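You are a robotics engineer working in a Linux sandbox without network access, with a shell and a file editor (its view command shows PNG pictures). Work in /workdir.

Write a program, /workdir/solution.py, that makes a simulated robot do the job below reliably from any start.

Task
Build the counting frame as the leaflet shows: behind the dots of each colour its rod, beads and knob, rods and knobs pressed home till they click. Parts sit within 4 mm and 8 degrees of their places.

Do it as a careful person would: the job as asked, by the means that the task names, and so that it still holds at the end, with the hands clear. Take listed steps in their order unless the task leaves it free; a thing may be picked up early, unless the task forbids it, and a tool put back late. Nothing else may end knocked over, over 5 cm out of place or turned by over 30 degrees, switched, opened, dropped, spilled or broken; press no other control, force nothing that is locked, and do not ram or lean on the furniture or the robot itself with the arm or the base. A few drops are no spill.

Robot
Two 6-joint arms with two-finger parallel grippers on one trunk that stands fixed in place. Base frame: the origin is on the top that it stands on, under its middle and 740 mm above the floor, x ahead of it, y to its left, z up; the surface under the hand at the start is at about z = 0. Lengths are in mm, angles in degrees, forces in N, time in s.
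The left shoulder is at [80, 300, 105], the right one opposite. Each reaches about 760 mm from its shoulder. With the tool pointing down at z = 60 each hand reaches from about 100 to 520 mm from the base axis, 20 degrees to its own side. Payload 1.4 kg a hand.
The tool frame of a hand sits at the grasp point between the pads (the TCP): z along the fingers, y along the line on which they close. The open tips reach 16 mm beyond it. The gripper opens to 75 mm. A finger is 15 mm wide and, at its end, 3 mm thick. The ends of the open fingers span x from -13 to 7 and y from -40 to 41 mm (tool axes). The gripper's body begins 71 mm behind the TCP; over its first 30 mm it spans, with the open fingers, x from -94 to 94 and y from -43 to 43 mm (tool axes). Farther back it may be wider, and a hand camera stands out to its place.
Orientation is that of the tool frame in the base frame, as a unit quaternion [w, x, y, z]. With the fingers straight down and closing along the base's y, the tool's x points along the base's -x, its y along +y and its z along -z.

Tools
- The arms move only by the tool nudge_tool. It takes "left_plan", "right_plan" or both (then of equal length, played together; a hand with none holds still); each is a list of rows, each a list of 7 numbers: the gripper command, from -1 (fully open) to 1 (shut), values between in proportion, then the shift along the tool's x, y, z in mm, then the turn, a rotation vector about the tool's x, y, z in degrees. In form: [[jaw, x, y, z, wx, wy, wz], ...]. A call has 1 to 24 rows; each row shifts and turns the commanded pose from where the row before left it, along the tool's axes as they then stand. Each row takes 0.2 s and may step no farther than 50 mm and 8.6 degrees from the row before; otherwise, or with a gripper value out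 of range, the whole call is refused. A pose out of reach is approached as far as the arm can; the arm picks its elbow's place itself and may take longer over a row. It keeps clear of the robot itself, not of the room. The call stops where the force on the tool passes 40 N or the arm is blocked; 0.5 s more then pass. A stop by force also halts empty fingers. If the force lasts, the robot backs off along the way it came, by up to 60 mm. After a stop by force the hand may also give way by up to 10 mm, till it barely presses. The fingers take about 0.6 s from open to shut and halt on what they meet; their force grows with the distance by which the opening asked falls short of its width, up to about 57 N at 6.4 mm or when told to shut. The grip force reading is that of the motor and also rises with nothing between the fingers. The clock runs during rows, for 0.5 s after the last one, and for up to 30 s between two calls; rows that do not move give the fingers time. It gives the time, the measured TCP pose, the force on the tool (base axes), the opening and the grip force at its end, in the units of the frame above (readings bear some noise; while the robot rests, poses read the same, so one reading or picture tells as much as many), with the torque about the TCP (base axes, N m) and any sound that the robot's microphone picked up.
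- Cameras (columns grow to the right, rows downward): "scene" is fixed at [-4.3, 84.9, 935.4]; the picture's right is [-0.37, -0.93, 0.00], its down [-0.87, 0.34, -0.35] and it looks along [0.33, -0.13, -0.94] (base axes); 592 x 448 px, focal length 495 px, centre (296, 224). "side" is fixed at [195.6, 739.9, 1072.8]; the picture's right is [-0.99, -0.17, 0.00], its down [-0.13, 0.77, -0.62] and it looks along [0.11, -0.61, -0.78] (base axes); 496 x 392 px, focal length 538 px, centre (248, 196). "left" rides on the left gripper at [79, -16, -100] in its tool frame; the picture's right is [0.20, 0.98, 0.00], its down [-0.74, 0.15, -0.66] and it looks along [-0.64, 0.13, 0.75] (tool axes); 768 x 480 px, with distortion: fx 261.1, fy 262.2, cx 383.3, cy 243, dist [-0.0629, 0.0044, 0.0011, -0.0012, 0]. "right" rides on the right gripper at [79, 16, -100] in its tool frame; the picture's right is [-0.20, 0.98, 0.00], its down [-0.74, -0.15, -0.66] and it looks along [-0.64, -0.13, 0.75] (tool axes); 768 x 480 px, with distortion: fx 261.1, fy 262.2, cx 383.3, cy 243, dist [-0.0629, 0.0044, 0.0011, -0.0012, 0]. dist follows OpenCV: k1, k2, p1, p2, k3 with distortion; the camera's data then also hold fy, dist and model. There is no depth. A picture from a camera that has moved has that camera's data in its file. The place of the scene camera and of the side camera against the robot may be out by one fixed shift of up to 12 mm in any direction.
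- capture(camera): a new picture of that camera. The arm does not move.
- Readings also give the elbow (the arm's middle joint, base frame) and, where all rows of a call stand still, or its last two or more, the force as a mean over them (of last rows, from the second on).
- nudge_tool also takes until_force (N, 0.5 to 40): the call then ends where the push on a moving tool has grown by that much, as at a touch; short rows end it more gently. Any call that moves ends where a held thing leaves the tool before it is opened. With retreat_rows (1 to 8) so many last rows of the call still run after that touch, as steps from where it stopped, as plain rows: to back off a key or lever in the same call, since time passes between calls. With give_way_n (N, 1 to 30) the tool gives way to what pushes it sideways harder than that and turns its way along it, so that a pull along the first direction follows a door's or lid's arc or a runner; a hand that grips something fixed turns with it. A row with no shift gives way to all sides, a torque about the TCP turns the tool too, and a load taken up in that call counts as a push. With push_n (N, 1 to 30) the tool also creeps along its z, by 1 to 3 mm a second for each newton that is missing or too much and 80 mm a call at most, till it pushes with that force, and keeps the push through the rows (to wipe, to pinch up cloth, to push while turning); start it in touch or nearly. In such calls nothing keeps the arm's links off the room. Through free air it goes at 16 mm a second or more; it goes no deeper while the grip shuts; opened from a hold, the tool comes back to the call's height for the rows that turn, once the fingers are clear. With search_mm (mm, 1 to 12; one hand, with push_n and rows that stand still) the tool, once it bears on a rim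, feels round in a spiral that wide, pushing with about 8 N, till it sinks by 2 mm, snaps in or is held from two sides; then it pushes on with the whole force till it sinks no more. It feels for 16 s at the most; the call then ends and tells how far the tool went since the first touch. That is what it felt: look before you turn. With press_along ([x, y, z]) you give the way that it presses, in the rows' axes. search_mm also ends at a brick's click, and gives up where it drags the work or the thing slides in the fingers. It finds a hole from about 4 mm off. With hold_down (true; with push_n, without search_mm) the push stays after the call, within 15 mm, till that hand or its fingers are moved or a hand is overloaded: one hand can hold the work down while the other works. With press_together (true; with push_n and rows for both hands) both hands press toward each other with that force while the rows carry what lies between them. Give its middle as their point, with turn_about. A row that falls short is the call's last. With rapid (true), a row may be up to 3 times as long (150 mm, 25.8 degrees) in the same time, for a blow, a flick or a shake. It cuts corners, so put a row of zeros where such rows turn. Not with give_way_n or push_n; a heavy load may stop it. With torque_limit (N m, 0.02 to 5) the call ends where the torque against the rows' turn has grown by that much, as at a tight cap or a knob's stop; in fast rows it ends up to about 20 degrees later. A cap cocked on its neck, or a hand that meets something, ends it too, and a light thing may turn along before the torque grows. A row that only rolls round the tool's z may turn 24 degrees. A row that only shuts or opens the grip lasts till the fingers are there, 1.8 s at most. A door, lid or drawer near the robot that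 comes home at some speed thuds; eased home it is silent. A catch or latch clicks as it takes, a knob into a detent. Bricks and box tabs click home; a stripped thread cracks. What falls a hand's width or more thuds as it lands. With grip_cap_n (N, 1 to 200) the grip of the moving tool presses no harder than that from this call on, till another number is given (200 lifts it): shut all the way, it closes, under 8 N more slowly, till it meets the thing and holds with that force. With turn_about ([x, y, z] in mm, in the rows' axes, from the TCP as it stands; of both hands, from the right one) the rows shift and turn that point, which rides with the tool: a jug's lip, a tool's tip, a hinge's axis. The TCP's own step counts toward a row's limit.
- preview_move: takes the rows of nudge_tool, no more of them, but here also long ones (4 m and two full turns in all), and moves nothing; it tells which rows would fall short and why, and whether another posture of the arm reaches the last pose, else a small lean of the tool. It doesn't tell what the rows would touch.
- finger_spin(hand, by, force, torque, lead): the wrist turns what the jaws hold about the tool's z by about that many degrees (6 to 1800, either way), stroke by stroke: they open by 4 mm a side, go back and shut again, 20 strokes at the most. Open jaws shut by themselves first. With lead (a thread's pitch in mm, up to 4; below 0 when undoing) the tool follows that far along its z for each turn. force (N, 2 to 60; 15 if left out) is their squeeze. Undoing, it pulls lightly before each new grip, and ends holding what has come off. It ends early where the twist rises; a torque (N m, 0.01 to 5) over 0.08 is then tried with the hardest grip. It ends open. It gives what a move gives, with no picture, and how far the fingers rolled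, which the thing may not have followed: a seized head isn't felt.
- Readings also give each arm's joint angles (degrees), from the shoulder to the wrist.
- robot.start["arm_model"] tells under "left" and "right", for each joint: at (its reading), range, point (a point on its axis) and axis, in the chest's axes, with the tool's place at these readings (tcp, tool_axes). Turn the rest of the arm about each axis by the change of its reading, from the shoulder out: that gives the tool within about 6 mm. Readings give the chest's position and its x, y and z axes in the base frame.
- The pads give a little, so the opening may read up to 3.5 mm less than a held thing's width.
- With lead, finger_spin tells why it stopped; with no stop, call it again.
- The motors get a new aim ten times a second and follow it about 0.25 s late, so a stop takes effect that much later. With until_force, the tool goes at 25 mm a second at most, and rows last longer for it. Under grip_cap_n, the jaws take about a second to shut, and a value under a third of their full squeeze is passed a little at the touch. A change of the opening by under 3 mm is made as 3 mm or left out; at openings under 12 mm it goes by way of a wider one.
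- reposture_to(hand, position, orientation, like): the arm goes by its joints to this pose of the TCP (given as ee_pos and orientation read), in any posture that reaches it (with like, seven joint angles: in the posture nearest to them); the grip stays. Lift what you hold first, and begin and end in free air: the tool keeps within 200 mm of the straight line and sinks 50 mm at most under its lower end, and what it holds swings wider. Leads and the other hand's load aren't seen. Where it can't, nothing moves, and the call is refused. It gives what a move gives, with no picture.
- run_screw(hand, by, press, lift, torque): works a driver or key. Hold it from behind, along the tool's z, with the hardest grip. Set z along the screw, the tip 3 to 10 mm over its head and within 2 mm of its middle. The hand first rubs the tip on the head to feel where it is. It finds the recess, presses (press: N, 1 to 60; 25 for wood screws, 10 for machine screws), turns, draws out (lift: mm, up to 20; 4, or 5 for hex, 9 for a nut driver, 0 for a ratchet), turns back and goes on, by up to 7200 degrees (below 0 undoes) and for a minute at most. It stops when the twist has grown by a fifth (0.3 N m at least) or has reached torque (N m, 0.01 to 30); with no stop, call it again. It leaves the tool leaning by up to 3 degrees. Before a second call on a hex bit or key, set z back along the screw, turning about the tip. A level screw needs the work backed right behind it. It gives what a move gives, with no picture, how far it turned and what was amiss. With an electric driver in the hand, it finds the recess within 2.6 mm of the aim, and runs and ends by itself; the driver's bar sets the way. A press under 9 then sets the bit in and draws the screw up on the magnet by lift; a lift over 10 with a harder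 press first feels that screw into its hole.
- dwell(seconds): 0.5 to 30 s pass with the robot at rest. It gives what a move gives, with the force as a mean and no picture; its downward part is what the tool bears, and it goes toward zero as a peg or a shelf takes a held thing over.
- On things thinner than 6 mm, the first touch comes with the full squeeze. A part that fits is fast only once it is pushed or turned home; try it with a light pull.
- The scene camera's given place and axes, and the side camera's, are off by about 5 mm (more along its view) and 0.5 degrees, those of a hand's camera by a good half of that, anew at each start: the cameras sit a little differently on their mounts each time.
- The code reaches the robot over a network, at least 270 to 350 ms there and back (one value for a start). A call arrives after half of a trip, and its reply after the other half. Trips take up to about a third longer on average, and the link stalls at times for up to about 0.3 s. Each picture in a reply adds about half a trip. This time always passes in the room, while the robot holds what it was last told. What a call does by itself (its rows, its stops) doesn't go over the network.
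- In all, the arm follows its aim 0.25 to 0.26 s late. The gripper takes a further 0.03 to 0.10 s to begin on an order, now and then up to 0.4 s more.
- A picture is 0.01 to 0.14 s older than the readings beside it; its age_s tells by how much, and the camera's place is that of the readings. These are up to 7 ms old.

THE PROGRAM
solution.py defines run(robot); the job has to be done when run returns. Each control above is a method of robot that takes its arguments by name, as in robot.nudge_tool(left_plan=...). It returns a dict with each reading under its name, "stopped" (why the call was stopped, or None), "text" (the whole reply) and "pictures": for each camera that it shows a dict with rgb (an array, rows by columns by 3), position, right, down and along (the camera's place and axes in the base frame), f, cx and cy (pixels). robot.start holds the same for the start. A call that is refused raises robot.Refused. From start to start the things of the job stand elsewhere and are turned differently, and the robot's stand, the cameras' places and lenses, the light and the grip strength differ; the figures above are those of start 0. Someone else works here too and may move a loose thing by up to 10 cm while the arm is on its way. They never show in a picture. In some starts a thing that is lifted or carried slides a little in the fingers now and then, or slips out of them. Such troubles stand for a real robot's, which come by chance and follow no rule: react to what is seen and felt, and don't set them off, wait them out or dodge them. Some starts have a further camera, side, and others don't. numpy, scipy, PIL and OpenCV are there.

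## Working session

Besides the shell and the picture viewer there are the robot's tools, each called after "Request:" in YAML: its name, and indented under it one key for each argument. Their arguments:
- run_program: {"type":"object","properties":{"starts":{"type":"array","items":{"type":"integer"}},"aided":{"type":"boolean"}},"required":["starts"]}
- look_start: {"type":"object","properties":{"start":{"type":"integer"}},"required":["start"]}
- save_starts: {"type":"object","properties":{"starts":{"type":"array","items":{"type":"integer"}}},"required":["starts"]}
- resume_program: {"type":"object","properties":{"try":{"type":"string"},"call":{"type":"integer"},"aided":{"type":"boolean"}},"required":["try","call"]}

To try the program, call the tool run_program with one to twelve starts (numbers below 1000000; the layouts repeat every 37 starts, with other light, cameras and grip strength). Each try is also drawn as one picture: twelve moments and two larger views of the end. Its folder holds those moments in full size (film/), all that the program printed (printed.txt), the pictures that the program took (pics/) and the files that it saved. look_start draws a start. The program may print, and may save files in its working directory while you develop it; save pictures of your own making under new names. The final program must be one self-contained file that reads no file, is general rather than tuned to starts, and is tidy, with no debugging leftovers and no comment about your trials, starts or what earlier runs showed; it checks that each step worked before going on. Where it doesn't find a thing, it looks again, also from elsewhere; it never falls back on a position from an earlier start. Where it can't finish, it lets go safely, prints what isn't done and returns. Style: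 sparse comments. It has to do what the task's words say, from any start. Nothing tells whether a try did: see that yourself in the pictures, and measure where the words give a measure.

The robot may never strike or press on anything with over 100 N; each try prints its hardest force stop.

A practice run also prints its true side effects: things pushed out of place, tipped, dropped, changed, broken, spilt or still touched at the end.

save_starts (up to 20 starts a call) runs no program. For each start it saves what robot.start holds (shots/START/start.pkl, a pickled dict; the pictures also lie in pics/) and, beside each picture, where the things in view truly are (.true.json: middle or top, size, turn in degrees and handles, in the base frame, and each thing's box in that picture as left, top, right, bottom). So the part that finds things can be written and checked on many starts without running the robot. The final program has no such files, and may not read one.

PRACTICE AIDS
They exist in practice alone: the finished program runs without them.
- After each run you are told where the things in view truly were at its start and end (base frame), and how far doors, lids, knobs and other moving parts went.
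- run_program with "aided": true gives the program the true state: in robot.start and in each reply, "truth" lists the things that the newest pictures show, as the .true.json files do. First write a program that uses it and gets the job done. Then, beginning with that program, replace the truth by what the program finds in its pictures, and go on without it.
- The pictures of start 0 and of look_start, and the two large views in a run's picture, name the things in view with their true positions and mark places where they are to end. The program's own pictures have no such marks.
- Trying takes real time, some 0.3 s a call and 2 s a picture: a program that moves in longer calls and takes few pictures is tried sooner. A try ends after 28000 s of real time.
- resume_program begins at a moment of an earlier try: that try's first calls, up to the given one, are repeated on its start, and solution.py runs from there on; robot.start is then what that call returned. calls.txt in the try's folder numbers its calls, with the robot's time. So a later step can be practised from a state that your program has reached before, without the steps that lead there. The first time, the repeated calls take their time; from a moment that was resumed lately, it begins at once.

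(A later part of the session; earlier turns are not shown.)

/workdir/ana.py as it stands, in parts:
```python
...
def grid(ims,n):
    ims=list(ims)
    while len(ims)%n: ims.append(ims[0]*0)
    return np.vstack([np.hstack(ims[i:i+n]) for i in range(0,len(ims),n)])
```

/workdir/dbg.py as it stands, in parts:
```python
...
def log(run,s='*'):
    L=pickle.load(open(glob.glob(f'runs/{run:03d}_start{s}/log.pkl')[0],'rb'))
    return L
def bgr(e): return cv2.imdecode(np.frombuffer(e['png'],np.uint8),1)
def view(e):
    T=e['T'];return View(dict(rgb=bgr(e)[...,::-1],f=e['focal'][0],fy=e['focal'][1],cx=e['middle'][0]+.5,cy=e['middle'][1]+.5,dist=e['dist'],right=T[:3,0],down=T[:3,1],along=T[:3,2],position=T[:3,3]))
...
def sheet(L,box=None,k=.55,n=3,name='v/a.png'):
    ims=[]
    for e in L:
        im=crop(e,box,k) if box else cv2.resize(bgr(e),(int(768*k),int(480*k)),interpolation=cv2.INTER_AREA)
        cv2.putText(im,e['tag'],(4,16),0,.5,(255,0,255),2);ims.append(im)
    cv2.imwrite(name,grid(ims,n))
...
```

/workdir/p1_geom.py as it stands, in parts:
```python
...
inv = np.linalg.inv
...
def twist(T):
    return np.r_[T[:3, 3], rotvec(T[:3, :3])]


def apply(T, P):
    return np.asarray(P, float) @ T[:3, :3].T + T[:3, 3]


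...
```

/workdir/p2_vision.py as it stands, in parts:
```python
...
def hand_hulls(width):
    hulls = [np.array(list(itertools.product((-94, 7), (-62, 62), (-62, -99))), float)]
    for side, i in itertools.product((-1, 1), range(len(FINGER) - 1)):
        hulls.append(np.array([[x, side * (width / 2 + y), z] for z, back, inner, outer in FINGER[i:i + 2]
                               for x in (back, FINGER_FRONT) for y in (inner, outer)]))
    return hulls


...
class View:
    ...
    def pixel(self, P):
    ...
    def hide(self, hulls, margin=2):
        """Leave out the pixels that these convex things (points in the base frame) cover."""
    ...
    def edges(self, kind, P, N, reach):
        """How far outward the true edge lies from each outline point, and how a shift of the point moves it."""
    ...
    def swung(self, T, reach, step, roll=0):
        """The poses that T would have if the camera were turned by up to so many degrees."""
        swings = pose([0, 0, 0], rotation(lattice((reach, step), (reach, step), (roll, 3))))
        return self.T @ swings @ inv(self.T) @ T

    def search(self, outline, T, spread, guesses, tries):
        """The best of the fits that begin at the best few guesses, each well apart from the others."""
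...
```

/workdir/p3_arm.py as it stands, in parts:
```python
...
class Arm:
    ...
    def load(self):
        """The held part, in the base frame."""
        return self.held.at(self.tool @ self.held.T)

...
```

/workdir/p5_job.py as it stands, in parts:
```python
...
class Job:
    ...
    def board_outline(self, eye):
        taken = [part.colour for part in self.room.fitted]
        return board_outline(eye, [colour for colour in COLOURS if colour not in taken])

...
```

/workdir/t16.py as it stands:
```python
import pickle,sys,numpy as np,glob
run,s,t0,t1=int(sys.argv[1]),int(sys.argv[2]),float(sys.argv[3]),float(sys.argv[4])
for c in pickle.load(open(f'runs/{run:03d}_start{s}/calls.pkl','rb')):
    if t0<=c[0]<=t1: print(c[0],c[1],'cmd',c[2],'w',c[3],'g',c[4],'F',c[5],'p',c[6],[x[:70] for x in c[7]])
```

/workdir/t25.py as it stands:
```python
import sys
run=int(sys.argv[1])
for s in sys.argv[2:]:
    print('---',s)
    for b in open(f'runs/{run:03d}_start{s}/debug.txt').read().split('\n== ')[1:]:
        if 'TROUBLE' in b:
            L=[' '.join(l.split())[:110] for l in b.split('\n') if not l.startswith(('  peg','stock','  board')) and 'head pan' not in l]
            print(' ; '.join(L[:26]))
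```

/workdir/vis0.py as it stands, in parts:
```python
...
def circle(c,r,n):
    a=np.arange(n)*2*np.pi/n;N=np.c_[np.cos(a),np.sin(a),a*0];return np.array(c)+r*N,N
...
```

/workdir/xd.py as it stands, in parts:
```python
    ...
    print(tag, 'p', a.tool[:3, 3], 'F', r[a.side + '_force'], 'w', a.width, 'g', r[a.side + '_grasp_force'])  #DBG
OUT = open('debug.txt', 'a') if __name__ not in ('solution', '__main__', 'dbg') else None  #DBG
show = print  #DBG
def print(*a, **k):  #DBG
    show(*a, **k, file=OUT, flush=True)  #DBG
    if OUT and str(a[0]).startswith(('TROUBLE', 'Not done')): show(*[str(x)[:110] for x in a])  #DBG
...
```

```bash
cd /workdir && diff <(sed -n '/def pick/,/def let_go/p' bak/b29/p6_work.py) <(sed -n '/def pick/,/def let_go/p' p6_work.py); cat > t29.py <<'EOF'
import pickle,sys,glob,numpy as np
# grip force history of every bead hold
for run in map(int,sys.argv[1:]):
  for d in sorted(glob.glob(f'runs/{run:03d}_start*/calls.pkl')):
    C=pickle.load(open(d,'rb'));cur=[];out=[]
    for c in C:
        if c[2]==0 and c[3]>35: cur.append(c)
        elif cur:
            out.append('%s%.0f:%.1f/%.1f/%.1f%s'%(cur[0][1][0],cur[0][3],cur[0][4],np.median([x[4] for x in cur]),max(x[4] for x in cur),'!' if c[2]==0 else ''));cur=[]
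    print(d[5:16],*out)
EOF
python3 t29.py 30 31
```

```text
7,8c7
<         for opening in CLOSING[part.kind]:
<             arm.grip(opening)
---
>         arm.grip(0, 8, grip_cap_n=SQUEEZE[part.kind])
030_start10 r41:2.0/1.1/2.0 r37:4.5/4.3/4.5 r36:4.2/4.4/5.0 r39:2.5/2.6/2.8 r41:1.5/5.0/5.9 l40:2.1/2.1/5.7 l40:1.6/5.2/5.8
030_start11 r40:2.2/2.5/3.1 r42:1.7/4.7/5.5 r42:1.1/4.3/4.5 r42:1.5/4.8/5.2 r40:3.3/3.0/3.3 r41:1.3/4.8/5.4 r41:2.3/2.3/2.9 r41:1.5/5.6/6.1 r37:5.0/4.9/5.3 r37:5.0/4.8/5.4 r37:5.0/5.0/5.4 r40:2.9/2.1/2.9
030_start12 r36:4.6/4.5/4.7 r41:1.9/1.8/2.1 r37:4.9/4.1/4.9 r41:1.8/1.7/2.1 l37:2.7/3.3/4.0 r36:4.8/4.6/5.0 r38:3.1/3.0/3.8 r39:2.8/2.5/2.8 r40:1.8/1.9/2.3 r38:3.5/3.2/3.8
030_start14 l38:3.6/3.5/3.7 r41:2.0/2.5/3.3 l37:3.0/2.8/3.1 l38:3.1/2.9/3.2 l38:3.0/3.1/4.8 r37:3.3/3.0/3.3 l44:1.3/2.8/3.2 l39:1.6/5.3/6.0 l41:1.8/1.7/2.9 l37:3.7/4.0/4.3
030_start15 l40:2.2/2.1/2.3 r40:1.9/2.2/2.4 l38:3.7/3.5/3.8 r41:1.9/2.2/3.4 l40:2.1/2.2/2.6 l36:5.5/5.1/6.1 l36:4.7/4.7/5.0 l41:2.5/1.4/2.5 l42:1.1/5.6/6.5 l40:1.4/2.2/4.5
030_start16 l41:2.2/2.2/2.5 l37:5.4/5.8/6.3 r44:1.5/2.5/3.1 l41:2.1/2.0/2.3 l39:4.3/3.7/4.3 r37:5.1/4.8/5.2 l40:1.8/2.0/2.4 l38:3.3/3.1/3.3 l37:4.0/4.0/4.6 l35:6.1/5.4/6.2 l38:2.6/2.4/2.7
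030_start19 l40:1.8/1.8/2.2 r40:1.8/1.6/2.0 l38:3.7/3.3/3.8 r37:2.4/2.9/3.4 l40:1.8/1.7/2.0 l38:2.6/3.1/3.6 r36:4.5/4.2/4.5 r41:1.7/4.4/4.9 l40:1.9/1.8/1.9 r40:1.9/1.8/2.2 l38:3.1/2.7/3.1 r40:1.4/5.3/5.7
030_start9/
031_start10 r39:1.9/1.7/2.1 r42:1.1/1.1/1.1! r41:0.8/1.4/1.8! r41:2.4/1.9/3.8
031_start12 r40:2.0/2.0/3.9 r41:1.3/1.6/2.1 r42:1.0/1.2/5.9 r37:3.5/3.8/4.4 r44:1.2/1.3/1.5!
031_start14 l41:1.8/1.6/1.8 r37:3.4/3.6/4.2 l42:1.9/1.4/3.3 l44:1.1/1.1/1.2! r42:2.2/2.2/2.7!
031_start16 l40:1.8/2.1/2.9 l44:1.1/1.1/1.6
031_start19 l40:2.1/2.1/2.7 r40:2.2/1.8/3.7 l41:1.1/1.1/2.4 r36:3.5/3.8/4.1 l42:1.4/1.0/2.6 l40:1.3/1.9/2.1 r41:0.7/3.5/4.3 r41:1.7/1.7/2.3 l44:1.0/2.3/2.5 r36:3.4/3.4/3.7 l41:1.5/1.4/2.1 r44:1.3/1.5/1.7!
031_start20 l40:1.7/1.8/2.3 l40:2.6/2.0/2.6 r41:2.4/3.1/3.8 r41:1.7/2.9/4.2 r39:1.8/1.9/2.3 r40:1.9/1.6/2.2 l44:1.1/1.4/3.3 l38:4.1/3.7/4.9 l44:0.9/2.4/3.7 r42:1.2/1.8/4.0 r40:1.9/2.1/2.4 l40:1.6/1.6/1.8 l37:3.0/3.1/4.1 l41:2.5/2.5/3.6 l40:2.3/2.0/2.3
031_start21 r40:2.1/2.2/2.9 r41:1.3/1.3/1.8!
031_start9/
```

```bash
cd /workdir && grep -n "CLOSING" bak/b29/*.py bak/b24/*.py | head; grep -n -E "CLOSING =|SQUEEZE =|grip_cap" runs/0{20,21,22,23,24,25,26,27,28,29,30}_*/solution.py | awk -F'[_:]' '!s[$1 $4 $5]++' | cut -c1-200; cat > t29.py <<'EOF'
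import pickle,sys,glob,numpy as np
for run in map(int,sys.argv[1:]):
  for d in sorted(glob.glob(f'runs/{run:03d}_start*/calls.pkl')):
    C=pickle.load(open(d,'rb'));cur=[];out=[]
    for c in C:
        if c[2]<46 and c[3]>33 and c[3]<46 and (c[2]==0 or c[2] not in (34,44,40)): cur.append(c)
        elif cur:
            if len(cur)>3: out.append('%s(%.0f)%.0f>%.0f:%.1f/%.1f/%.1f%s'%(cur[0][1][0],cur[-1][2],cur[0][3],min(x[3] for x in cur),cur[0][4],np.median([x[4] for x in cur]),max(x[4] for x in cur),'!' if c[2]==0 else ''))
            cur=[]
    if out: print(d[5:16],*out)
EOF
python3 t29.py 24 25 26 27 28 29 | cut -c1-420
```

```text
bak/b29/p5_job.py:8:CLOSING = {"rod": [0.0], "bead": [45.0, 38.0], "knob": [0.0]}
bak/b29/p6_work.py:140:        for opening in CLOSING[part.kind]:
runs/020_start0/solution.py:952:SQUEEZE = {"rod": 200, "bead": 3, "knob": 200}
runs/020_start0/solution.py:1247:        arm.grip(0, 8, grip_cap_n=SQUEEZE[part.kind])
runs/021_start0/solution.py:956:SQUEEZE = {"rod": 200, "bead": 3, "knob": 200}
runs/021_start0/solution.py:1252:        arm.grip(0, 8, grip_cap_n=SQUEEZE[part.kind])
runs/022_start0/solution.py:981:SQUEEZE = {"rod": 200, "bead": 3, "knob": 200}
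runs/022_start0/solution.py:1290:        arm.grip(0, 8, grip_cap_n=SQUEEZE[part.kind])
runs/023_start1/solution.py:1000:SQUEEZE = {"rod": 200, "bead": 5, "knob": 200}
runs/023_start1/solution.py:1315:        arm.grip(0, 8, grip_cap_n=SQUEEZE[part.kind])
runs/024_start0/solution.py:1000:SQUEEZE = {"rod": 200, "bead": 5, "knob": 200}
runs/024_start0/solution.py:1315:        arm.grip(0, 8, grip_cap_n=SQUEEZE[part.kind])
runs/025_start1/solution.py:1056:CLOSING = {"rod": [0.0], "bead": [45.0, 38.0], "knob": [0.0]}
runs/026_start2/solution.py:7:                        ('ramp2', [52, 52, 48, 48, 44, 44, 40.5, 40.5, 37, 37, 37, 37], {}), ('cap', [37] * 8, dict(grip_cap_n=7.5))]:
runs/027_start2/solution.py:13:            out = [go([0] * 8, grip_cap_n=cap)] + [go([0] * 2) for _ in range(7)]
runs/027_start2/solution.py:15:            print('cap', cap, *out, 'freeze', go([w] * 3, grip_cap_n=200), go([w] * 3)); go([57] * 5)
runs/028_start2/solution.py:10:            out.append(go([0] * 8, grip_cap_n=cap))
runs/029_start34/solution.py:10:            out.append(go([0] * 8, grip_cap_n=cap))
runs/030_start10/solution.py:1067:SQUEEZE = {"rod": 200, "bead": 2, "knob": 200}
runs/030_start10/solution.py:1460:        arm.grip(0, 8, grip_cap_n=SQUEEZE[part.kind])
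runs/030_start10/solution.py:1463:            arm.grip(0, grip_cap_n=SQUEEZE[part.kind] + (part.kind == "bead"))
025_start1/ l(38)45>39:0.6/4.0/4.5 r(38)45>38:0.1/3.2/3.5 l(38)45>38:0.5/3.6/4.0 l(38)45>38:0.1/4.5/5.2 l(38)38>38:4.1/4.7/5.0 l(38)38>38:4.4/4.4/5.1 l(38)45>36:0.0/7.7/7.9 l(38)36>36:7.7/7.5/7.7 l(38)36>36:7.7/7.7/8.3 r(38)45>36:0.1/7.0/8.1
025_start18 l(38)45>37:0.1/6.0/6.5 l(38)37>37:6.1/5.8/6.1 l(38)37>37:6.1/5.5/6.1 l(38)37>37:5.1/5.6/5.8 l(38)37>37:5.7/5.8/6.1 l(38)37>37:5.6/5.6/5.9 l(38)37>37:5.7/6.0/6.3 l(38)37>37:5.6/5.4/6.0 l(38)37>37:5.7/5.8/6.0
025_start2/ l(38)45>37:0.1/5.8/6.0 l(38)37>37:5.9/5.9/6.7 l(38)37>37:5.5/5.6/6.2 l(38)37>37:6.3/5.8/6.3 l(38)37>37:5.9/5.8/6.6 l(38)37>37:5.2/5.9/6.5 l(38)37>37:5.5/5.6/6.2 l(38)37>37:5.5/5.9/6.2 l(38)37>37:5.8/5.8/6.1
025_start29 l(38)45>37:0.1/3.9/4.3 l(38)38>37:3.9/3.9/4.3 l(38)38>37:3.6/3.7/4.0 l(38)38>37:3.8/3.8/4.1 l(38)38>37:4.1/3.7/4.1 l(38)38>37:3.4/3.7/4.2 l(38)38>37:4.0/4.0/4.3 l(38)37>37:3.9/3.9/4.1 l(38)37>37:3.7/3.7/3.9
025_start34 l(38)45>38:0.0/2.3/3.4 r(38)45>38:0.0/3.3/3.6
025_start5/ r(38)46>36:0.1/3.1/5.1 r(38)38>38:3.4/3.2/3.7 r(38)38>38:3.4/3.4/3.9 r(38)38>38:3.2/3.2/4.1 r(38)38>38:3.3/3.3/3.5 r(38)38>38:3.0/3.1/3.8 r(38)38>38:3.2/3.2/3.5 r(38)38>38:3.5/3.2/3.5 r(38)38>38:3.4/3.2/3.6
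025_start8/ l(38)45>39:0.2/3.5/4.2 l(38)44>38:0.8/3.1/3.3 l(38)38>38:2.8/3.0/3.7
```

```bash
cd /workdir && for d in runs/02[6789]_*; do echo "## $d"; sed -n 1,22p $d/solution.py | cut -c1-220; cat $d/printed.txt | cut -c1-420; done; python3 t16.py 30 12 1160 1185 | cut -c1-200
```

```text
## runs/026_start2
def run(robot):
    side = 'left' if robot.start['left_ee_pos'][2] < 60 else 'right'
    def go(ws, **k):
        r = robot.nudge_tool(**{side + '_plan': [[max(-1, min(1, 1 - w / 37.5)), 0, 0, 0, 0, 0, 0] for w in ws]}, **k)
        return '%.1f/%.1f%s' % (r[side + '_grip_width'], r[side + '_grasp_force'], '*' + r['stopped'][14:17] if r['stopped'] else '')
    for name, ws, k in [('direct38', [38] * 5, {}), ('direct37', [37] * 5, {}), ('ramp', [53, 49, 46, 43, 40, 37, 37, 37], {}),
                        ('ramp2', [52, 52, 48, 48, 44, 44, 40.5, 40.5, 37, 37, 37, 37], {}), ('cap', [37] * 8, dict(grip_cap_n=7.5))]:
        out = []
        for i in range(4):
            out += [go(ws, **k), go([ws[-1]] * 3) + ' |']
            go([57] * 5)
        print(name, *out)
direct38 37.0/5.8* 2  37.0/5.9 | 36.3/7.1* 1  36.3/7.3 | 37.3/5.2* 2  37.3/5.0 | 37.0/5.7* 2  37.0/5.6 |
direct37 35.6/6.6* 2  35.6/7.3 | 35.6/7.2* 1  35.6/7.6 | 35.0/8.1* 3  36.3/6.3 | 36.3/5.1* 2  36.3/5.7 |
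ramp 37.3/0.8* 7  37.6/1.4 | 35.3/1.9 35.3/2.1 | 37.0/2.1 37.0/2.3 | 35.3/1.8 35.3/1.5 |
ramp2 35.3/2.0 35.3/1.9 | 35.3/1.5 35.3/1.6 | 35.3/1.4 35.3/1.8 | 35.3/1.7 35.3/1.8 |
cap 38.3/0.2 38.3/0.0 | 37.0/1.4 37.0/1.7 | 35.6/1.9 35.6/1.2 | 35.3/2.5 35.3/1.9 |
## runs/027_start2
def run(robot):
    side = 'left' if robot.start['left_ee_pos'][2] < 60 else 'right'
    def go(ws, **k):
        r = robot.nudge_tool(**{side + '_plan': [[max(-1, min(1, 1 - w / 37.5)), 0, 0, 0, 0, 0, 0] for w in ws]}, **k)
        go.w, go.g = r[side + '_grip_width'], r[side + '_grasp_force']
        return '%.1f/%.1f%s' % (go.w, go.g, '*' if r['stopped'] else '')
    for i in range(3):
        print('steps', *[go([w] * 4) for w in (48, 44.6, 41.3, 38, 38)]); go([57] * 5)
    for i in range(3):
        print('two', *[go([w] * 4) for w in (47, 41.2, 38, 38)]); go([57] * 5)
    for cap in (3, 3.5, 4):
        for i in range(2):
            out = [go([0] * 8, grip_cap_n=cap)] + [go([0] * 2) for _ in range(7)]
            w = go.w - 0.5
            print('cap', cap, *out, 'freeze', go([w] * 3, grip_cap_n=200), go([w] * 3)); go([57] * 5)
    print('steps', *[go([w] * 4) for w in (48, 44.6, 41.3, 38, 38)]); go([57] * 5)
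steps 47.9/0.1 44.9/0.0 41.2/1.0* 36.6/6.8 36.6/6.0
steps 47.5/0.1 44.6/0.1 39.6/2.8* 36.0/7.9* 38.3/1.3
steps 48.5/0.0 44.6/0.0 41.2/0.1 36.3/1.1 36.3/1.9
two 47.5/0.0 41.2/0.1 36.6/1.5 36.6/1.8
two 46.5/0.0 41.6/0.0 38.0/1.6* 38.0/0.8
two 46.9/0.1 40.9/0.0 36.6/1.4 36.6/1.4
cap 3 32.7/5.6 32.7/5.7 32.7/5.9 32.7/5.5 32.7/5.7 32.7/5.9 32.7/5.6 32.7/5.6 freeze 32.7/6.3 32.7/5.5
cap 3 34.6/3.5 34.6/3.5 34.6/3.1 34.6/3.6 34.6/3.4 34.6/3.5 34.6/3.3 34.6/3.7 freeze 34.6/3.1 34.6/3.0
cap 3.5 32.3/7.0 32.3/6.9 32.3/7.6 32.3/7.1 32.3/7.1 32.3/6.7 32.3/7.2 32.3/6.9 freeze 32.3/7.0 32.3/7.5
cap 3.5 33.3/4.4 33.3/4.7 33.3/4.9 33.3/4.6 33.3/4.4 33.3/4.3 33.3/4.6 33.3/4.3 freeze 33.3/4.4 33.3/4.6
cap 4 32.7/6.3 32.7/5.6 32.7/6.2 32.7/5.8 32.7/6.1 32.7/5.8 32.7/6.0 32.7/6.0 freeze 32.7/5.6 32.7/6.2
cap 4 37.0/3.0 37.0/2.7 37.0/3.2 36.6/2.0 36.6/1.7 36.6/2.7 36.6/2.5 36.6/1.5 freeze 36.3/0.9 36.3/1.5
steps 48.2/0.0 44.2/0.0 41.2/0.0 38.3/0.0 38.3/0.0
## runs/028_start2
def run(robot):
    side = 'left' if robot.start['left_ee_pos'][2] < 60 else 'right'
    def go(ws, **k):
        r = robot.nudge_tool(**{side + '_plan': [[max(-1, min(1, 1 - w / 37.5)), 0, 0, 0, 0, 0, 0] for w in ws]}, **k)
        go.w, go.g = r[side + '_grip_width'], r[side + '_grasp_force']
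        return '%.1f/%.1f%s' % (go.w, go.g, '*' if r['stopped'] else '')
    for cap in (1.5, 2, 2.5, 3):
        out = []
        for i in range(10):
            out.append(go([0] * 8, grip_cap_n=cap))
            go([55 + i % 4] * 5)
        print('cap', cap, *out)
cap 1.5 41.6/1.4 41.9/1.9 43.2/0.9 44.2/1.3 42.6/1.5 41.9/1.6 43.2/1.1 41.6/1.3 41.9/1.7 42.2/1.4
cap 2 43.6/1.0 42.9/1.0 38.9/3.4 38.3/2.9 40.9/2.4 40.3/1.8 38.0/3.3 38.9/2.8 38.3/2.9 40.9/1.5
cap 2.5 40.3/1.0 36.0/6.4 38.3/3.0 42.6/1.9 43.6/1.9 40.9/3.1 41.6/2.5 40.9/1.8 42.2/1.6 42.9/2.1
cap 3 37.3/3.9 40.3/2.1 35.3/5.5 40.9/2.6 40.6/2.3 40.6/1.9 37.6/3.8 38.0/2.8 37.0/3.8 37.3/3.5
## runs/029_start34
def run(robot):
    side = 'left' if robot.start['left_ee_pos'][2] < 60 else 'right'
    def go(ws, **k):
        r = robot.nudge_tool(**{side + '_plan': [[max(-1, min(1, 1 - w / 37.5)), 0, 0, 0, 0, 0, 0] for w in ws]}, **k)
        go.w, go.g = r[side + '_grip_width'], r[side + '_grasp_force']
        return '%.1f/%.1f%s' % (go.w, go.g, '*' if r['stopped'] else '')
    for cap in (1.5, 2, 2.5, 3):
        out = []
        for i in range(10):
            out.append(go([0] * 8, grip_cap_n=cap))
            go([55 + i % 4] * 5)
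        print('cap', cap, *out)
cap 1.5 41.3/3.3 42.9/3.2 43.4/2.5 41.9/2.8 42.8/2.6 43.4/3.4 41.2/3.7 42.0/4.3 42.4/3.7 42.9/3.5
cap 2 43.4/2.2 43.1/3.7 43.4/2.5 42.9/2.8 42.8/3.4 42.3/3.5 42.0/3.8 38.2/2.0 42.6/2.3 37.6/2.8
cap 2.5 40.2/1.5 36.9/3.5 37.4/3.0 38.4/5.6 42.2/2.1 39.5/2.0 40.9/1.2 40.0/18.4 38.4/2.1 38.7/1.9
cap 3 38.9/2.4 40.5/2.3 37.2/3.3 42.6/2.4 38.9/2.2 36.8/5.8 37.1/3.1 40.4/1.7 36.8/6.0 41.4/2.5
1160.2 right cmd 57.0 w 56.8 g 0.0 F [-3.2, -4.5, -1.3] p [373.9, 61.7, 97.8] []
1163.6 right cmd 57.0 w 56.8 g 0.0 F [-4.5, -3.1, 0.3] p [390.0, 67.3, 55.0] []
1166.6 right cmd 57.0 w 56.8 g 0.2 F [0.4, 1.6, 1.4] p [396.6, 71.0, 29.8] []
1168.5 right cmd 57.0 w 56.8 g 0.0 F [2.9, 3.8, -1.0] p [396.0, 70.6, 29.1] []
1170.5 right cmd 57.0 w 56.8 g 0.1 F [2.8, 4.2, 0.2] p [396.2, 70.5, 30.4] []
1173.7 right cmd 0 w 38.9 g 2.8 F [0.3, 0.5, -0.3] p [396.2, 70.5, 30.4] ['stopped in row 4 (right hand): the held thing left the tool; the comma']
1176.2 right cmd 0 w 38.9 g 2.3 F [0.5, 0.2, 0.7] p [396.2, 70.5, 30.4] []
1178.2 right cmd 50.9 w 50.8 g 0.1 F [-0.3, 0.3, 0.2] p [396.0, 70.7, 30.4] []
1184.3 right cmd 50.9 w 50.8 g 0.1 F [-1.5, 0.9, -1.8] p [451.7, 59.6, 236.0] []
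```

```bash
cd /workdir && sed -n 1,60p runs/031_start9/debug.txt | cut -c1-170; grep -n "def gripping" -A3 bak/b29/p3_arm.py
```

```text
  board 0 scene 322.0 False
left 114 5 right 75 10 board [-15.4  -3.6   1.3] res [0.7 0.2 1.  0.7 0.8 0.5 0.9 0.8 0.9 0.7]
stock 18 [] rest [('blue knob', 0.8), ('green knob', 0.6), ('yellow knob', 0.4), ('green knob', 0.4)] [ 182.2 -644.   465.8]
trays [(np.float64(226.0), np.float64(1.0), array([318.4,  34.2])), (np.float64(182.0), np.float64(0.9), array([ 273.6, -509.2]))]
right 179 5 left 39 10 board [-0.5  0.6  0.2] res [2.7 1.8 1.5 2.1 2.6 1.3 1.9 1.5 1.4 1.7 0.3 0.8 1.  0.9 0.5 1.6 0.8 2.7 1.7 1.6]
== blue rod right burden 0 tilt 20  318.0 [ 383.4 -492.5    9. ]
  seen [ 4.3 -5.   0.2] 0.97 0.74 [0.6 4.1]
  seen [ 5.4 -3.5  0.9] 0.92 1.0 [-1.5  5.6]
  miss [-0.1  1.1 -0.5]
  miss [1.9 0.9 1.1]
  miss [1.8 0.9 1. ]
  miss [1.3 0.4 0.7]
shut [ 34.2  -8.2 114.7] p [ 389.6 -492.2  130.2] F [1.8, -1.9, 2.2] w 9.6 g 53.2
  held [ 1.5 -2.   0.1] 0.6965065349278484
  fit burden 3 yaw 0 [ 2.9  4.7 84.8 80.3  0.1 -3.2]
  hover [-3.9  1.5 -0.6]
  hover [-1.  -0.2  0. ]
  touch [ 1.2 -0.1 -2.7] level 0.0 F [-3.2, -0.7, -1.8]
  slid [ 2.3 -0.1 -3.1] F [-5.6, 0.6, -1.3]
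  END rod [ 4.1 -0.9 -2. ] F [6.1, -0.4, 8.1] --
  hover [0.7 0.5 0.8]
  hover [-1.8  0.5  0.4]
  touch [ 1.5  0.7 -0.8] level -2.027358050203226 F [-4.6, 1.0, -2.1]
  slid [ 1.6  0.7 -0.9] F [-4.7, 0.7, -0.4]
  END rod [ 3.5  0.6 -1.9] F [2.5, -1.4, 7.1] --
  hover [ 2.5 -1.3 -0.7]
  hover [-2.3 -0.1 -0.6]
  hover [-0.4  0.1  0.5]
  touch [ 1.3  0.6 -0.9] level -1.8597530256372892 F [-5.0, -1.5, -3.3]
  slid [ 3.7  0.5 -1.1] F [-5.1, 0.1, -2.7]
  END rod [ 6.3  0.5 -1.8] F [4.0, -0.3, 7.5] --
  hover [0.2 1.2 0.8]
  hover [-2.8  1.  -0.7]
  hover [ 1.7 -0.7  0.8]
  touch [ 1.4  0.6 -0.9] level -1.8217643290842034 F [-4.9, -0.4, -2.6]
  slid [ 3.9  0.7 -1.1] F [-4.6, 0.1, -0.9]
  END rod [ 7.5 -0.3 -1.7] F [3.3, -1.2, 7.1] --
  hover [-0.7  0.5 -0.3]
  hover [ 0.4 -0.2  1. ]
  touch [ 1.1  0.5 -1. ] level -1.6965190084274937 F [-4.1, -0.8, -1.7]
  slid [ 1.3  0.5 -1.1] F [-4.8, 1.7, -1.5]
  END rod [ 3.4  0.3 -1.6] F [3.6, -0.8, 6.7] --
  hover [-2.2 -0.  -1. ]
  hover [-4.2  0.7  0. ]
  hover [ 1.   1.8 -0.4]
  touch [ 1.2 -0.3 -1.1] level -1.6141620443323603 F [-2.8, -0.7, -0.4]
  slid [ 6.  -0.2 -1.8] F [-4.4, 0.3, -2.6]
  END rod [ 7.9 -0.3 -2. ] F [3.4, -1.0, 6.3] --
  hover [ 0.5 -0.2 -0.1]
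  hover [ 0.4 -0.4 -2.4]
  touch [-0.4  1.5 -0.3] level -1.9560446023741136 F [-2.8, -0.9, -0.4]
  slid [ 6.1  0.1 -1.2] F [-5.1, -0.3, -2.4]
  END rod [ 8.  -0.1 -1.8] F [2.9, -1.0, 5.6] --
  hover [-2.1  1.1  0.5]
  hover [-0.6  0.8  0.2]
  touch [ 1.3 -0.3 -0.9] level -1.813853893499541 F [-2.5, 0.5, -0.3]
  slid [ 1.6 -0.3 -1. ] F [-5.1, 1.2, -2.1]
  END rod [ 3.7 -0.4 -1.7] F [1.5, -1.0, 6.5] --
TROUBLE the blue rod does not find its way in 594.3 56
Trying again: the blue rod does not find its way in
64:    def gripping(self):
65-        return self.width > 5 and self.reply[self.side + "_grasp_force"] > 1.2
66-
67-    def carrying(self, T):
```

```bash
cd /workdir && python3 t25.py 31 20 | cut -c1-900 | head -8; cat t19.py; python3 - <<'EOF'
from dbg import *
L=log(31,20)
print([(i,e['tag']) for i,e in enumerate(L) if i in range(72,80) or i in range(226,233) or i in range(284,290)])
sheet([L[i] for i in (76,90,104,162,230,244)],k=.6,n=3)
EOF
```

```text
--- 20
red bead left burden 23 tilt 30 626.0 [388.9 286. 22. ] ; seen [-7.4 -1.7 1.1] 1.0 1.0 ; seen [0.2 0. 0. ] 1.0 1.0 ; seen [-0.2 -0.6 -0.3] 0.75 0.95 ; miss [-0.2 -0.5 -0.3] ; shut [-1.2 -0.5 4.7] p [378.9 283.7 25.8] F [-0.3, -0.5, 1.3] w 39.8 g 1.7 ; held [-1.4 -0.1 0.5] 3.049502147685399e-05 ; fit burden 12 yaw -30 [-54.5 38.4 53.9 60. 12.6 21.5] ; hover [ 1.5 -3.6 -1.4] ; hover [-1.2 -0.1 0.5] ; thread [ 5.5 -1.9 -9.2] ; TROUBLE the red bead does not go on its rod 684.6 53 ; Trying again: the red bead does not go on its rod
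yellow bead right burden 3 tilt 10 840.5 [ 253.9 -273.6 22. ] ; seen [-0.4 2.3 0.3] 0.93 1.0 ; seen [-0.8 0.9 0.3] 0.95 1.0 ; seen [ 0. -0.1 -0.1] 0.95 0.92 ; miss [-0.1 0.1 0.4] ; shut [-1.1 0.1 5.4] p [ 250.2 -270.5 26.1] F [0.3, -0.7, 2.3] w 41.0 g 2.4 ; held [-0.1 0. -0.6] 6.86724069905349e-06 ; TROUBLE the board is not where it was 880.1 77 ; Trying again: the board is not where it was
yellow bead right burden 4 tilt 10 957.2 [ 250.2 -270.7 22. ] ; seen [0.3 1.5 0.4] 0.95 1.0 ; seen [-0.3 0.2 0.5] 0.93 1.0 ; seen [-0.1 -0.1 -0.3] 0.96 0.95 ; miss [1.2 0.4 1.5] ; shut [0.2 0.4 6.5] p [ 248.1 -270. 27.5] F [-0.7, 1.8, 1.1] w 41.2 g 1.7 ; held [-1.1 -0. -1.1] 6.174819367194651e-06 ; TROUBLE the board is not where it was 995.4 91 ; Trying again: the board is not where it was
yellow bead right burden 3 tilt 10 1076.0 [ 251.7 -271.4 22. ] ; seen [ 16.7 -21.4 0.5] 1.0 0.87 ; seen [-0.9 -0.3 -0.2] 0.95 1.0 ; seen [0.1 0.2 0.1] 0.95 0.93 ; miss [-0.5 -0.1 -0. ] ; shut [-1.5 -0.1 5. ] p [ 265.2 -292.7 26.9] F [-1.0, -1.1, 0.6] w 39.0 g 1.8 ; held [ 0.2 0. -0.2] 1.2973036752530521e-05 ; TROUBLE the board is not where it was 1115.4 105 ; Trying again: the board is not where it was
green bead right burden 7 tilt 15 1456.8 [ 254.3 -351.5 22. ] ; seen [-3.1 0.2 1.9] 0.93 1.0 ; seen [-0.3 1. -0.7] 0.98 1.0 ; seen [ 0.4 0.8 -0.5] 0.98 0.92 ; miss [ 1.2 -0.2 0.4] ; shut [ 0.2 -0.1 5.4] p [ 249.1 -348.7 25.8] F [0.2, -0.7, 2.8] w 41.5 g 1.2 ; held [-1.4 -0.1 -0.4] 1.728459841650114e-05 ; fit burden 6 yaw 40 [ 51.2 10.2 74.2 81.1 -3. -10.7] ; hover [-1.8 1.3 0.4] ; hover [ 0.1 0.4 -1.3] ; TROUBLE the board is not where it was 1517.5 163 ; Trying again: the board is not where it was
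red knob right burden 0 tilt 5 1895.1 [ 326. -355.5 19.6] ; seen [-3.1 -0. -0.1] 1.0 1.0 ; seen [-0.3 -0.1 -0.5] 1.0 1.0 ; seen [ 0.6 0.1 -0.6] 0.98 1.0 ; miss [-0.1 0.6 1.8] ; seen [ 0.5 0.8 -0.6] 1.0 1.0 ; miss [-0.2 1.5 -0.2] ; seen [-0.2 -0.3 0.1] 1.0 1.0 ; miss [2.9 0.5 0.4] ; seen [-0. -0.2 0.4] 0.94 1.0 ; miss [2.9 0. 0.2] ; seen [0.4 0.1 0. ] 1.0 1.0 ; miss [-0.9 -0.4 -0.9] ; shut [-2.4 -0.3 6.1] p [ 320.9 -354.2 24.2] F [2.1, -1.3, -0.5] w 27.8 g 56.8 ; held [-0.1 0.4 -0.2] 2.1501905014374742e-06 ; TROUBLE the board is not where it was 1936.6 231 ; Trying again: the board is not where it was
red knob right burden 0 tilt 5 2021.5 [ 317.8 -360.8 19.6] ; seen [-3.7 0.4 -0.1] 1.0 1.0 ; seen [-0.5 0. -0.5] 1.0 1.0 ; seen [ 0.1 0.3 -0.6] 0.98 1.0 ; miss [ 0.6 0.4 -0.9] ; shut [-0.9 0.4 6.1] p [ 312.1 -360. 24.2] F [0.7, -1.2, 2.4] w 27.8 g 56.9 ; held [-0.6 0.3 -0.1] 2.3843843840186717e-06 ; TROUBLE the board is not where it was 2052.5 245 ; Trying again: the board is not where it was
from dbg import *
import sys
run,s,i0,i1=map(int,sys.argv[1:5]);box=eval(sys.argv[5]) if len(sys.argv)>5 else (180,0,600,340);k=float(sys.argv[6]) if len(sys.argv)>6 else 1.1
L=log(run,s);ims=[]
for i,e in list(enumerate(L))[i0:i1]:
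    if bgr(e).shape[1]!=768: continue
    v=view(e);im=crop(e,box,k);m=e['more']
    if e['held'] is not None:
        c,kind=e['tag'].split()[1:3] if len(e['tag'].split())>2 else ('red','bead');p=Part(kind,c,e['tool']@e['held']);draw(v,im,p.outline,p.T,k=k,o=box[:2])
    elif e['what']: p=Part(*e['what']);draw(v,im,p.outline,p.T,k=k,o=box[:2])
    if 'site' in m:
        draw(v,im,lambda eye:board_outline(eye,COLOURS),m['site'],(255,255,0),k=k,o=box[:2])
        if kind!='rod': draw(v,im,lambda eye:peg_outline(c,eye),m['top'],(0,255,255),k=k,o=box[:2])
        print(i,e['time'],e['tag'],'held',twist(inv(m['taken'])@e['held']) if 'taken' in m else '','site',twist(m['site']),'tip',apply(inv(m['top']),p.tip))
    cv2.putText(im,'%d %s'%(i,e['tag']),(4,16),0,.5,(255,0,255),2);ims.append(im)
cv2.imwrite('v/a.png',grid(ims,int(sys.argv[7]) if len(sys.argv)>7 else 4))
[(72, 'part yellow bead 0.93 1.00'), (73, 'part yellow bead 0.95 1.00'), (74, 'part yellow bead 0.95 0.92'), (75, 'held yellow bead 0.82 0.57'), (76, 'held yellow bead 0.94 0.57'), (77, 'scene'), (78, 'scene'), (79, 'side'), (226, 'part red knob 1.00 1.00'), (227, 'part red knob 0.94 1.00'), (228, 'part red knob 1.00 1.00'), (229, 'held red knob 0.66 0.53'), (230, 'held red knob 0.92 0.54'), (231, 'scene'), (232, 'scene'), (284, 'part red knob 1.00 1.00'), (285, 'part red knob 0.98 1.00'), (286, 'held red knob 0.63 0.53'), (287, 'held red knob 0.97 0.54')]
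```

View /workdir/v/a.png

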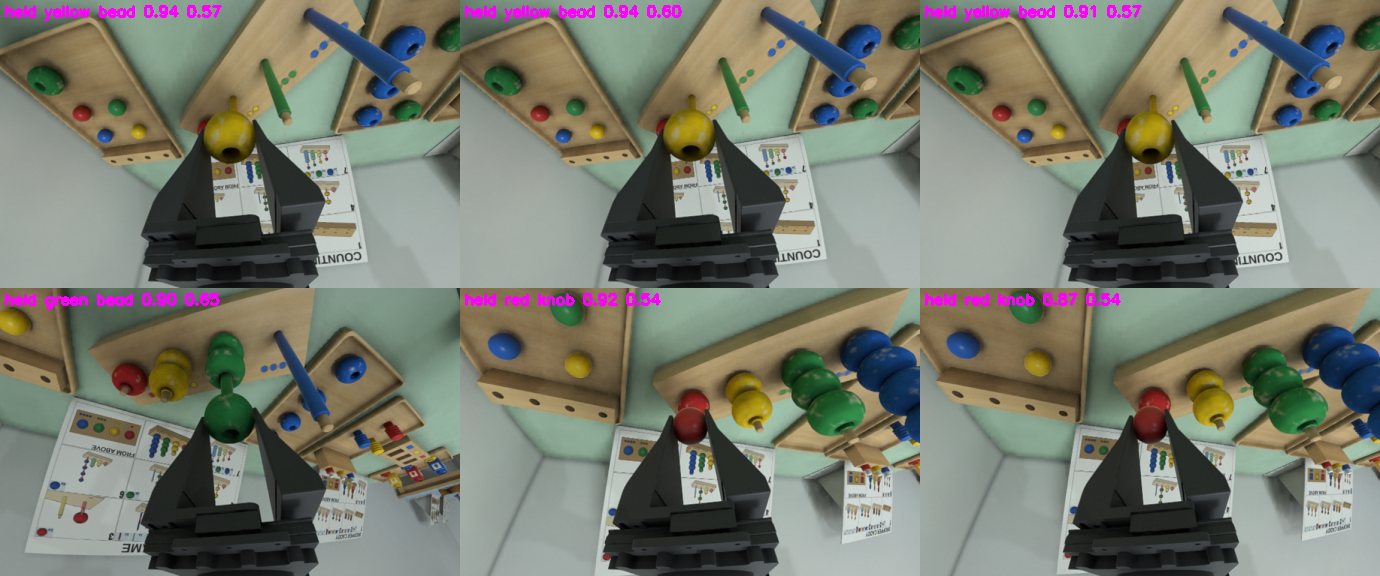

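```bash
cd /workdir && grep -n -E "board|peg" runs/031_start20/debug.txt | sed -n 1,60p | cut -c1-200 | grep -v "^[0-9]*:  peg.* [0-9][0-9]\.0 " | head -50; python3 - <<'EOF'
from dbg import *
L=log(31,20)
for i in (51,52,76,90,104,106,162,230,244):
    e=L[i];tr=e['truth'];tr=tr['things'] if isinstance(tr,dict) else tr
    print(i,e['tag'],twist(e['more']['site']) if 'site' in e['more'] else '',[(t['centre'],t['yaw']) for t in tr if 'frame base' in t['name']])
EOF
```

```text
1:  board 0 scene 322.0 False
2:left 126 5 right 124 8 board [9.8 7.6 0.8] res [0.9 3.5 2.5 0.9 0.6 1.  0.3 1.9]
5:right 187 3 left 181 8 board [ 2.3  4.1 -0.5] res [1.7 2.3 1.1 1.2 2.6 2.1 1.1 3.  2.7 1.2 0.6 1.7 1.  1.2 2.  0.6]
91:  board 0 scene 258.0 [-2.3 -1.2 -1.1 -0.9  0.4  0. ]
117:  board lost 85.0 154.0
118:  peg [0. 0. 0.] 0.0 0.0
119:TROUBLE the board is not where it was 880.1 77
120:Trying again: the board is not where it was
121:  board 0 scene 258.0 [-1.9 -1.3 -1.1 -0.8  0.4 -0.1]
130:  board lost 86.0 152.0
131:  peg [ 0. -0.  0.] 0.0 0.0
132:TROUBLE the board is not where it was 995.4 91
133:Trying again: the board is not where it was
134:  board 0 scene 258.0 [-1.9 -1.3 -1.2 -0.8  0.4 -0.1]
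143:  board lost 89.0 151.0
144:  peg [ 0.  0. -0.] 0.0 0.0
145:TROUBLE the board is not where it was 1115.4 105
146:Trying again: the board is not where it was
147:  board 0 scene 258.0 [-1.9 -1.3 -1.1 -0.8  0.4 -0.1]
226:  peg [ 0. -0. -0.] 0.0 0.0
232:  board lost 81.0 163.0
233:  peg [ 0.1 -0.2 -0. ] 3.0 10.0
234:TROUBLE the board is not where it was 1517.5 163
235:Trying again: the board is not where it was
236:  board 0 scene 258.0 [-2.5 -2.6 -1.2 -0.7  0.4 -0.4]
245:  board lost 68.0 115.0
255:  board lost 48.0 80.0
264:  peg [ 0.2  0.1 -0. ] 3.0 3.0
51 held red bead 1.00 0.57 [336.69 -34.22  -0.9    0.07   0.72 131.61] [([345.0, -37.0, 18.0], 132.0)]
52 held red bead 0.73 0.55 [336.77 -33.77  -1.87   0.12   0.83 131.37] [([345.0, -37.0, 18.0], 132.0)]
76 held yellow bead 0.94 0.57 [336.97 -34.1   -1.03  -0.1    0.29 131.51] [([345.0, -37.0, 18.0], 132.0)]
90 held yellow bead 0.94 0.60 [336.97 -34.1   -1.03  -0.1    0.29 131.51] [([345.0, -37.0, 18.0], 132.0)]
104 held yellow bead 0.91 0.57 [336.97 -34.1   -1.03  -0.1    0.29 131.51] [([345.0, -37.0, 18.0], 132.0)]
106 scene  [([345.0, -37.0, 18.0], 132.0)]
162 held green bead 0.90 0.65 [335.6  -34.53  -0.98   0.25  -0.12 131.8 ] [([345.0, -37.0, 18.0], 132.0)]
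230 held red knob 0.92 0.54 [334.42 -35.67   0.99   0.38   1.41 131.73] [([345.0, -37.0, 18.0], 132.0)]
244 held red knob 0.87 0.54 [334.42 -35.67   0.99   0.38   1.41 131.73] [([345.0, -37.0, 18.0], 132.0)]
```

```bash
cd /workdir && cat > t30.py <<'EOF'
from dbg import *
import sys
def show_fit(e,holes=()):
    v=view(e);tool=e['tool'];v=v.hide([apply(tool,P) for P in hand_hulls(e['width'])],3)
    site=e['more']['site'];ol=lambda eye:board_outline(eye,holes)
    f=v.search(ol,site,[4,4,3,.6,.6,1.5],v.swung(site,5,.6),3)
    im=bgr(e).copy();w=(v.maps['wood']*255).astype(np.uint8);im2=np.dstack([w]*3)
    for kind,P,N in ol(inv(f.X)[:3,3]):
        o,s,seen,found=v.edges(kind,apply(f.X,P),N@f.X[:3,:3].T,2)
        for u,a,b,c in zip(v.pixel(apply(f.X,P)),seen,found,o):
            if a:
                for I in (im,im2): cv2.circle(I,tuple(np.rint(u).astype(int).tolist()),2,((0,255,0) if abs(c)<1.3 else (255,0,0)) if b else (0,0,255),-1)
    print(e['tag'],f.found,f.seen,twist(inv(site)@f.T))
    return im[:330],im2[:330]
if __name__=='__main__':
    L=log(int(sys.argv[1]),int(sys.argv[2]));ims=[]
    for i in sys.argv[3:]: ims+=show_fit(L[int(i)])
    cv2.imwrite('v/a.png',grid(ims,2))
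EOF
python3 t30.py 31 20 76 162 230
```

```text
held yellow bead 0.94 0.57 94.0 226.0 [ 10.52  -8.58 -13.46   0.39   0.5    0.  ]
held green bead 0.90 0.65 125.0 256.0 [-0.49  0.53  0.1   0.14  0.1   0.04]
held red knob 0.92 0.54 71.0 252.0 [-0.47  0.25 -3.39 -0.1  -0.04 -0.01]
```

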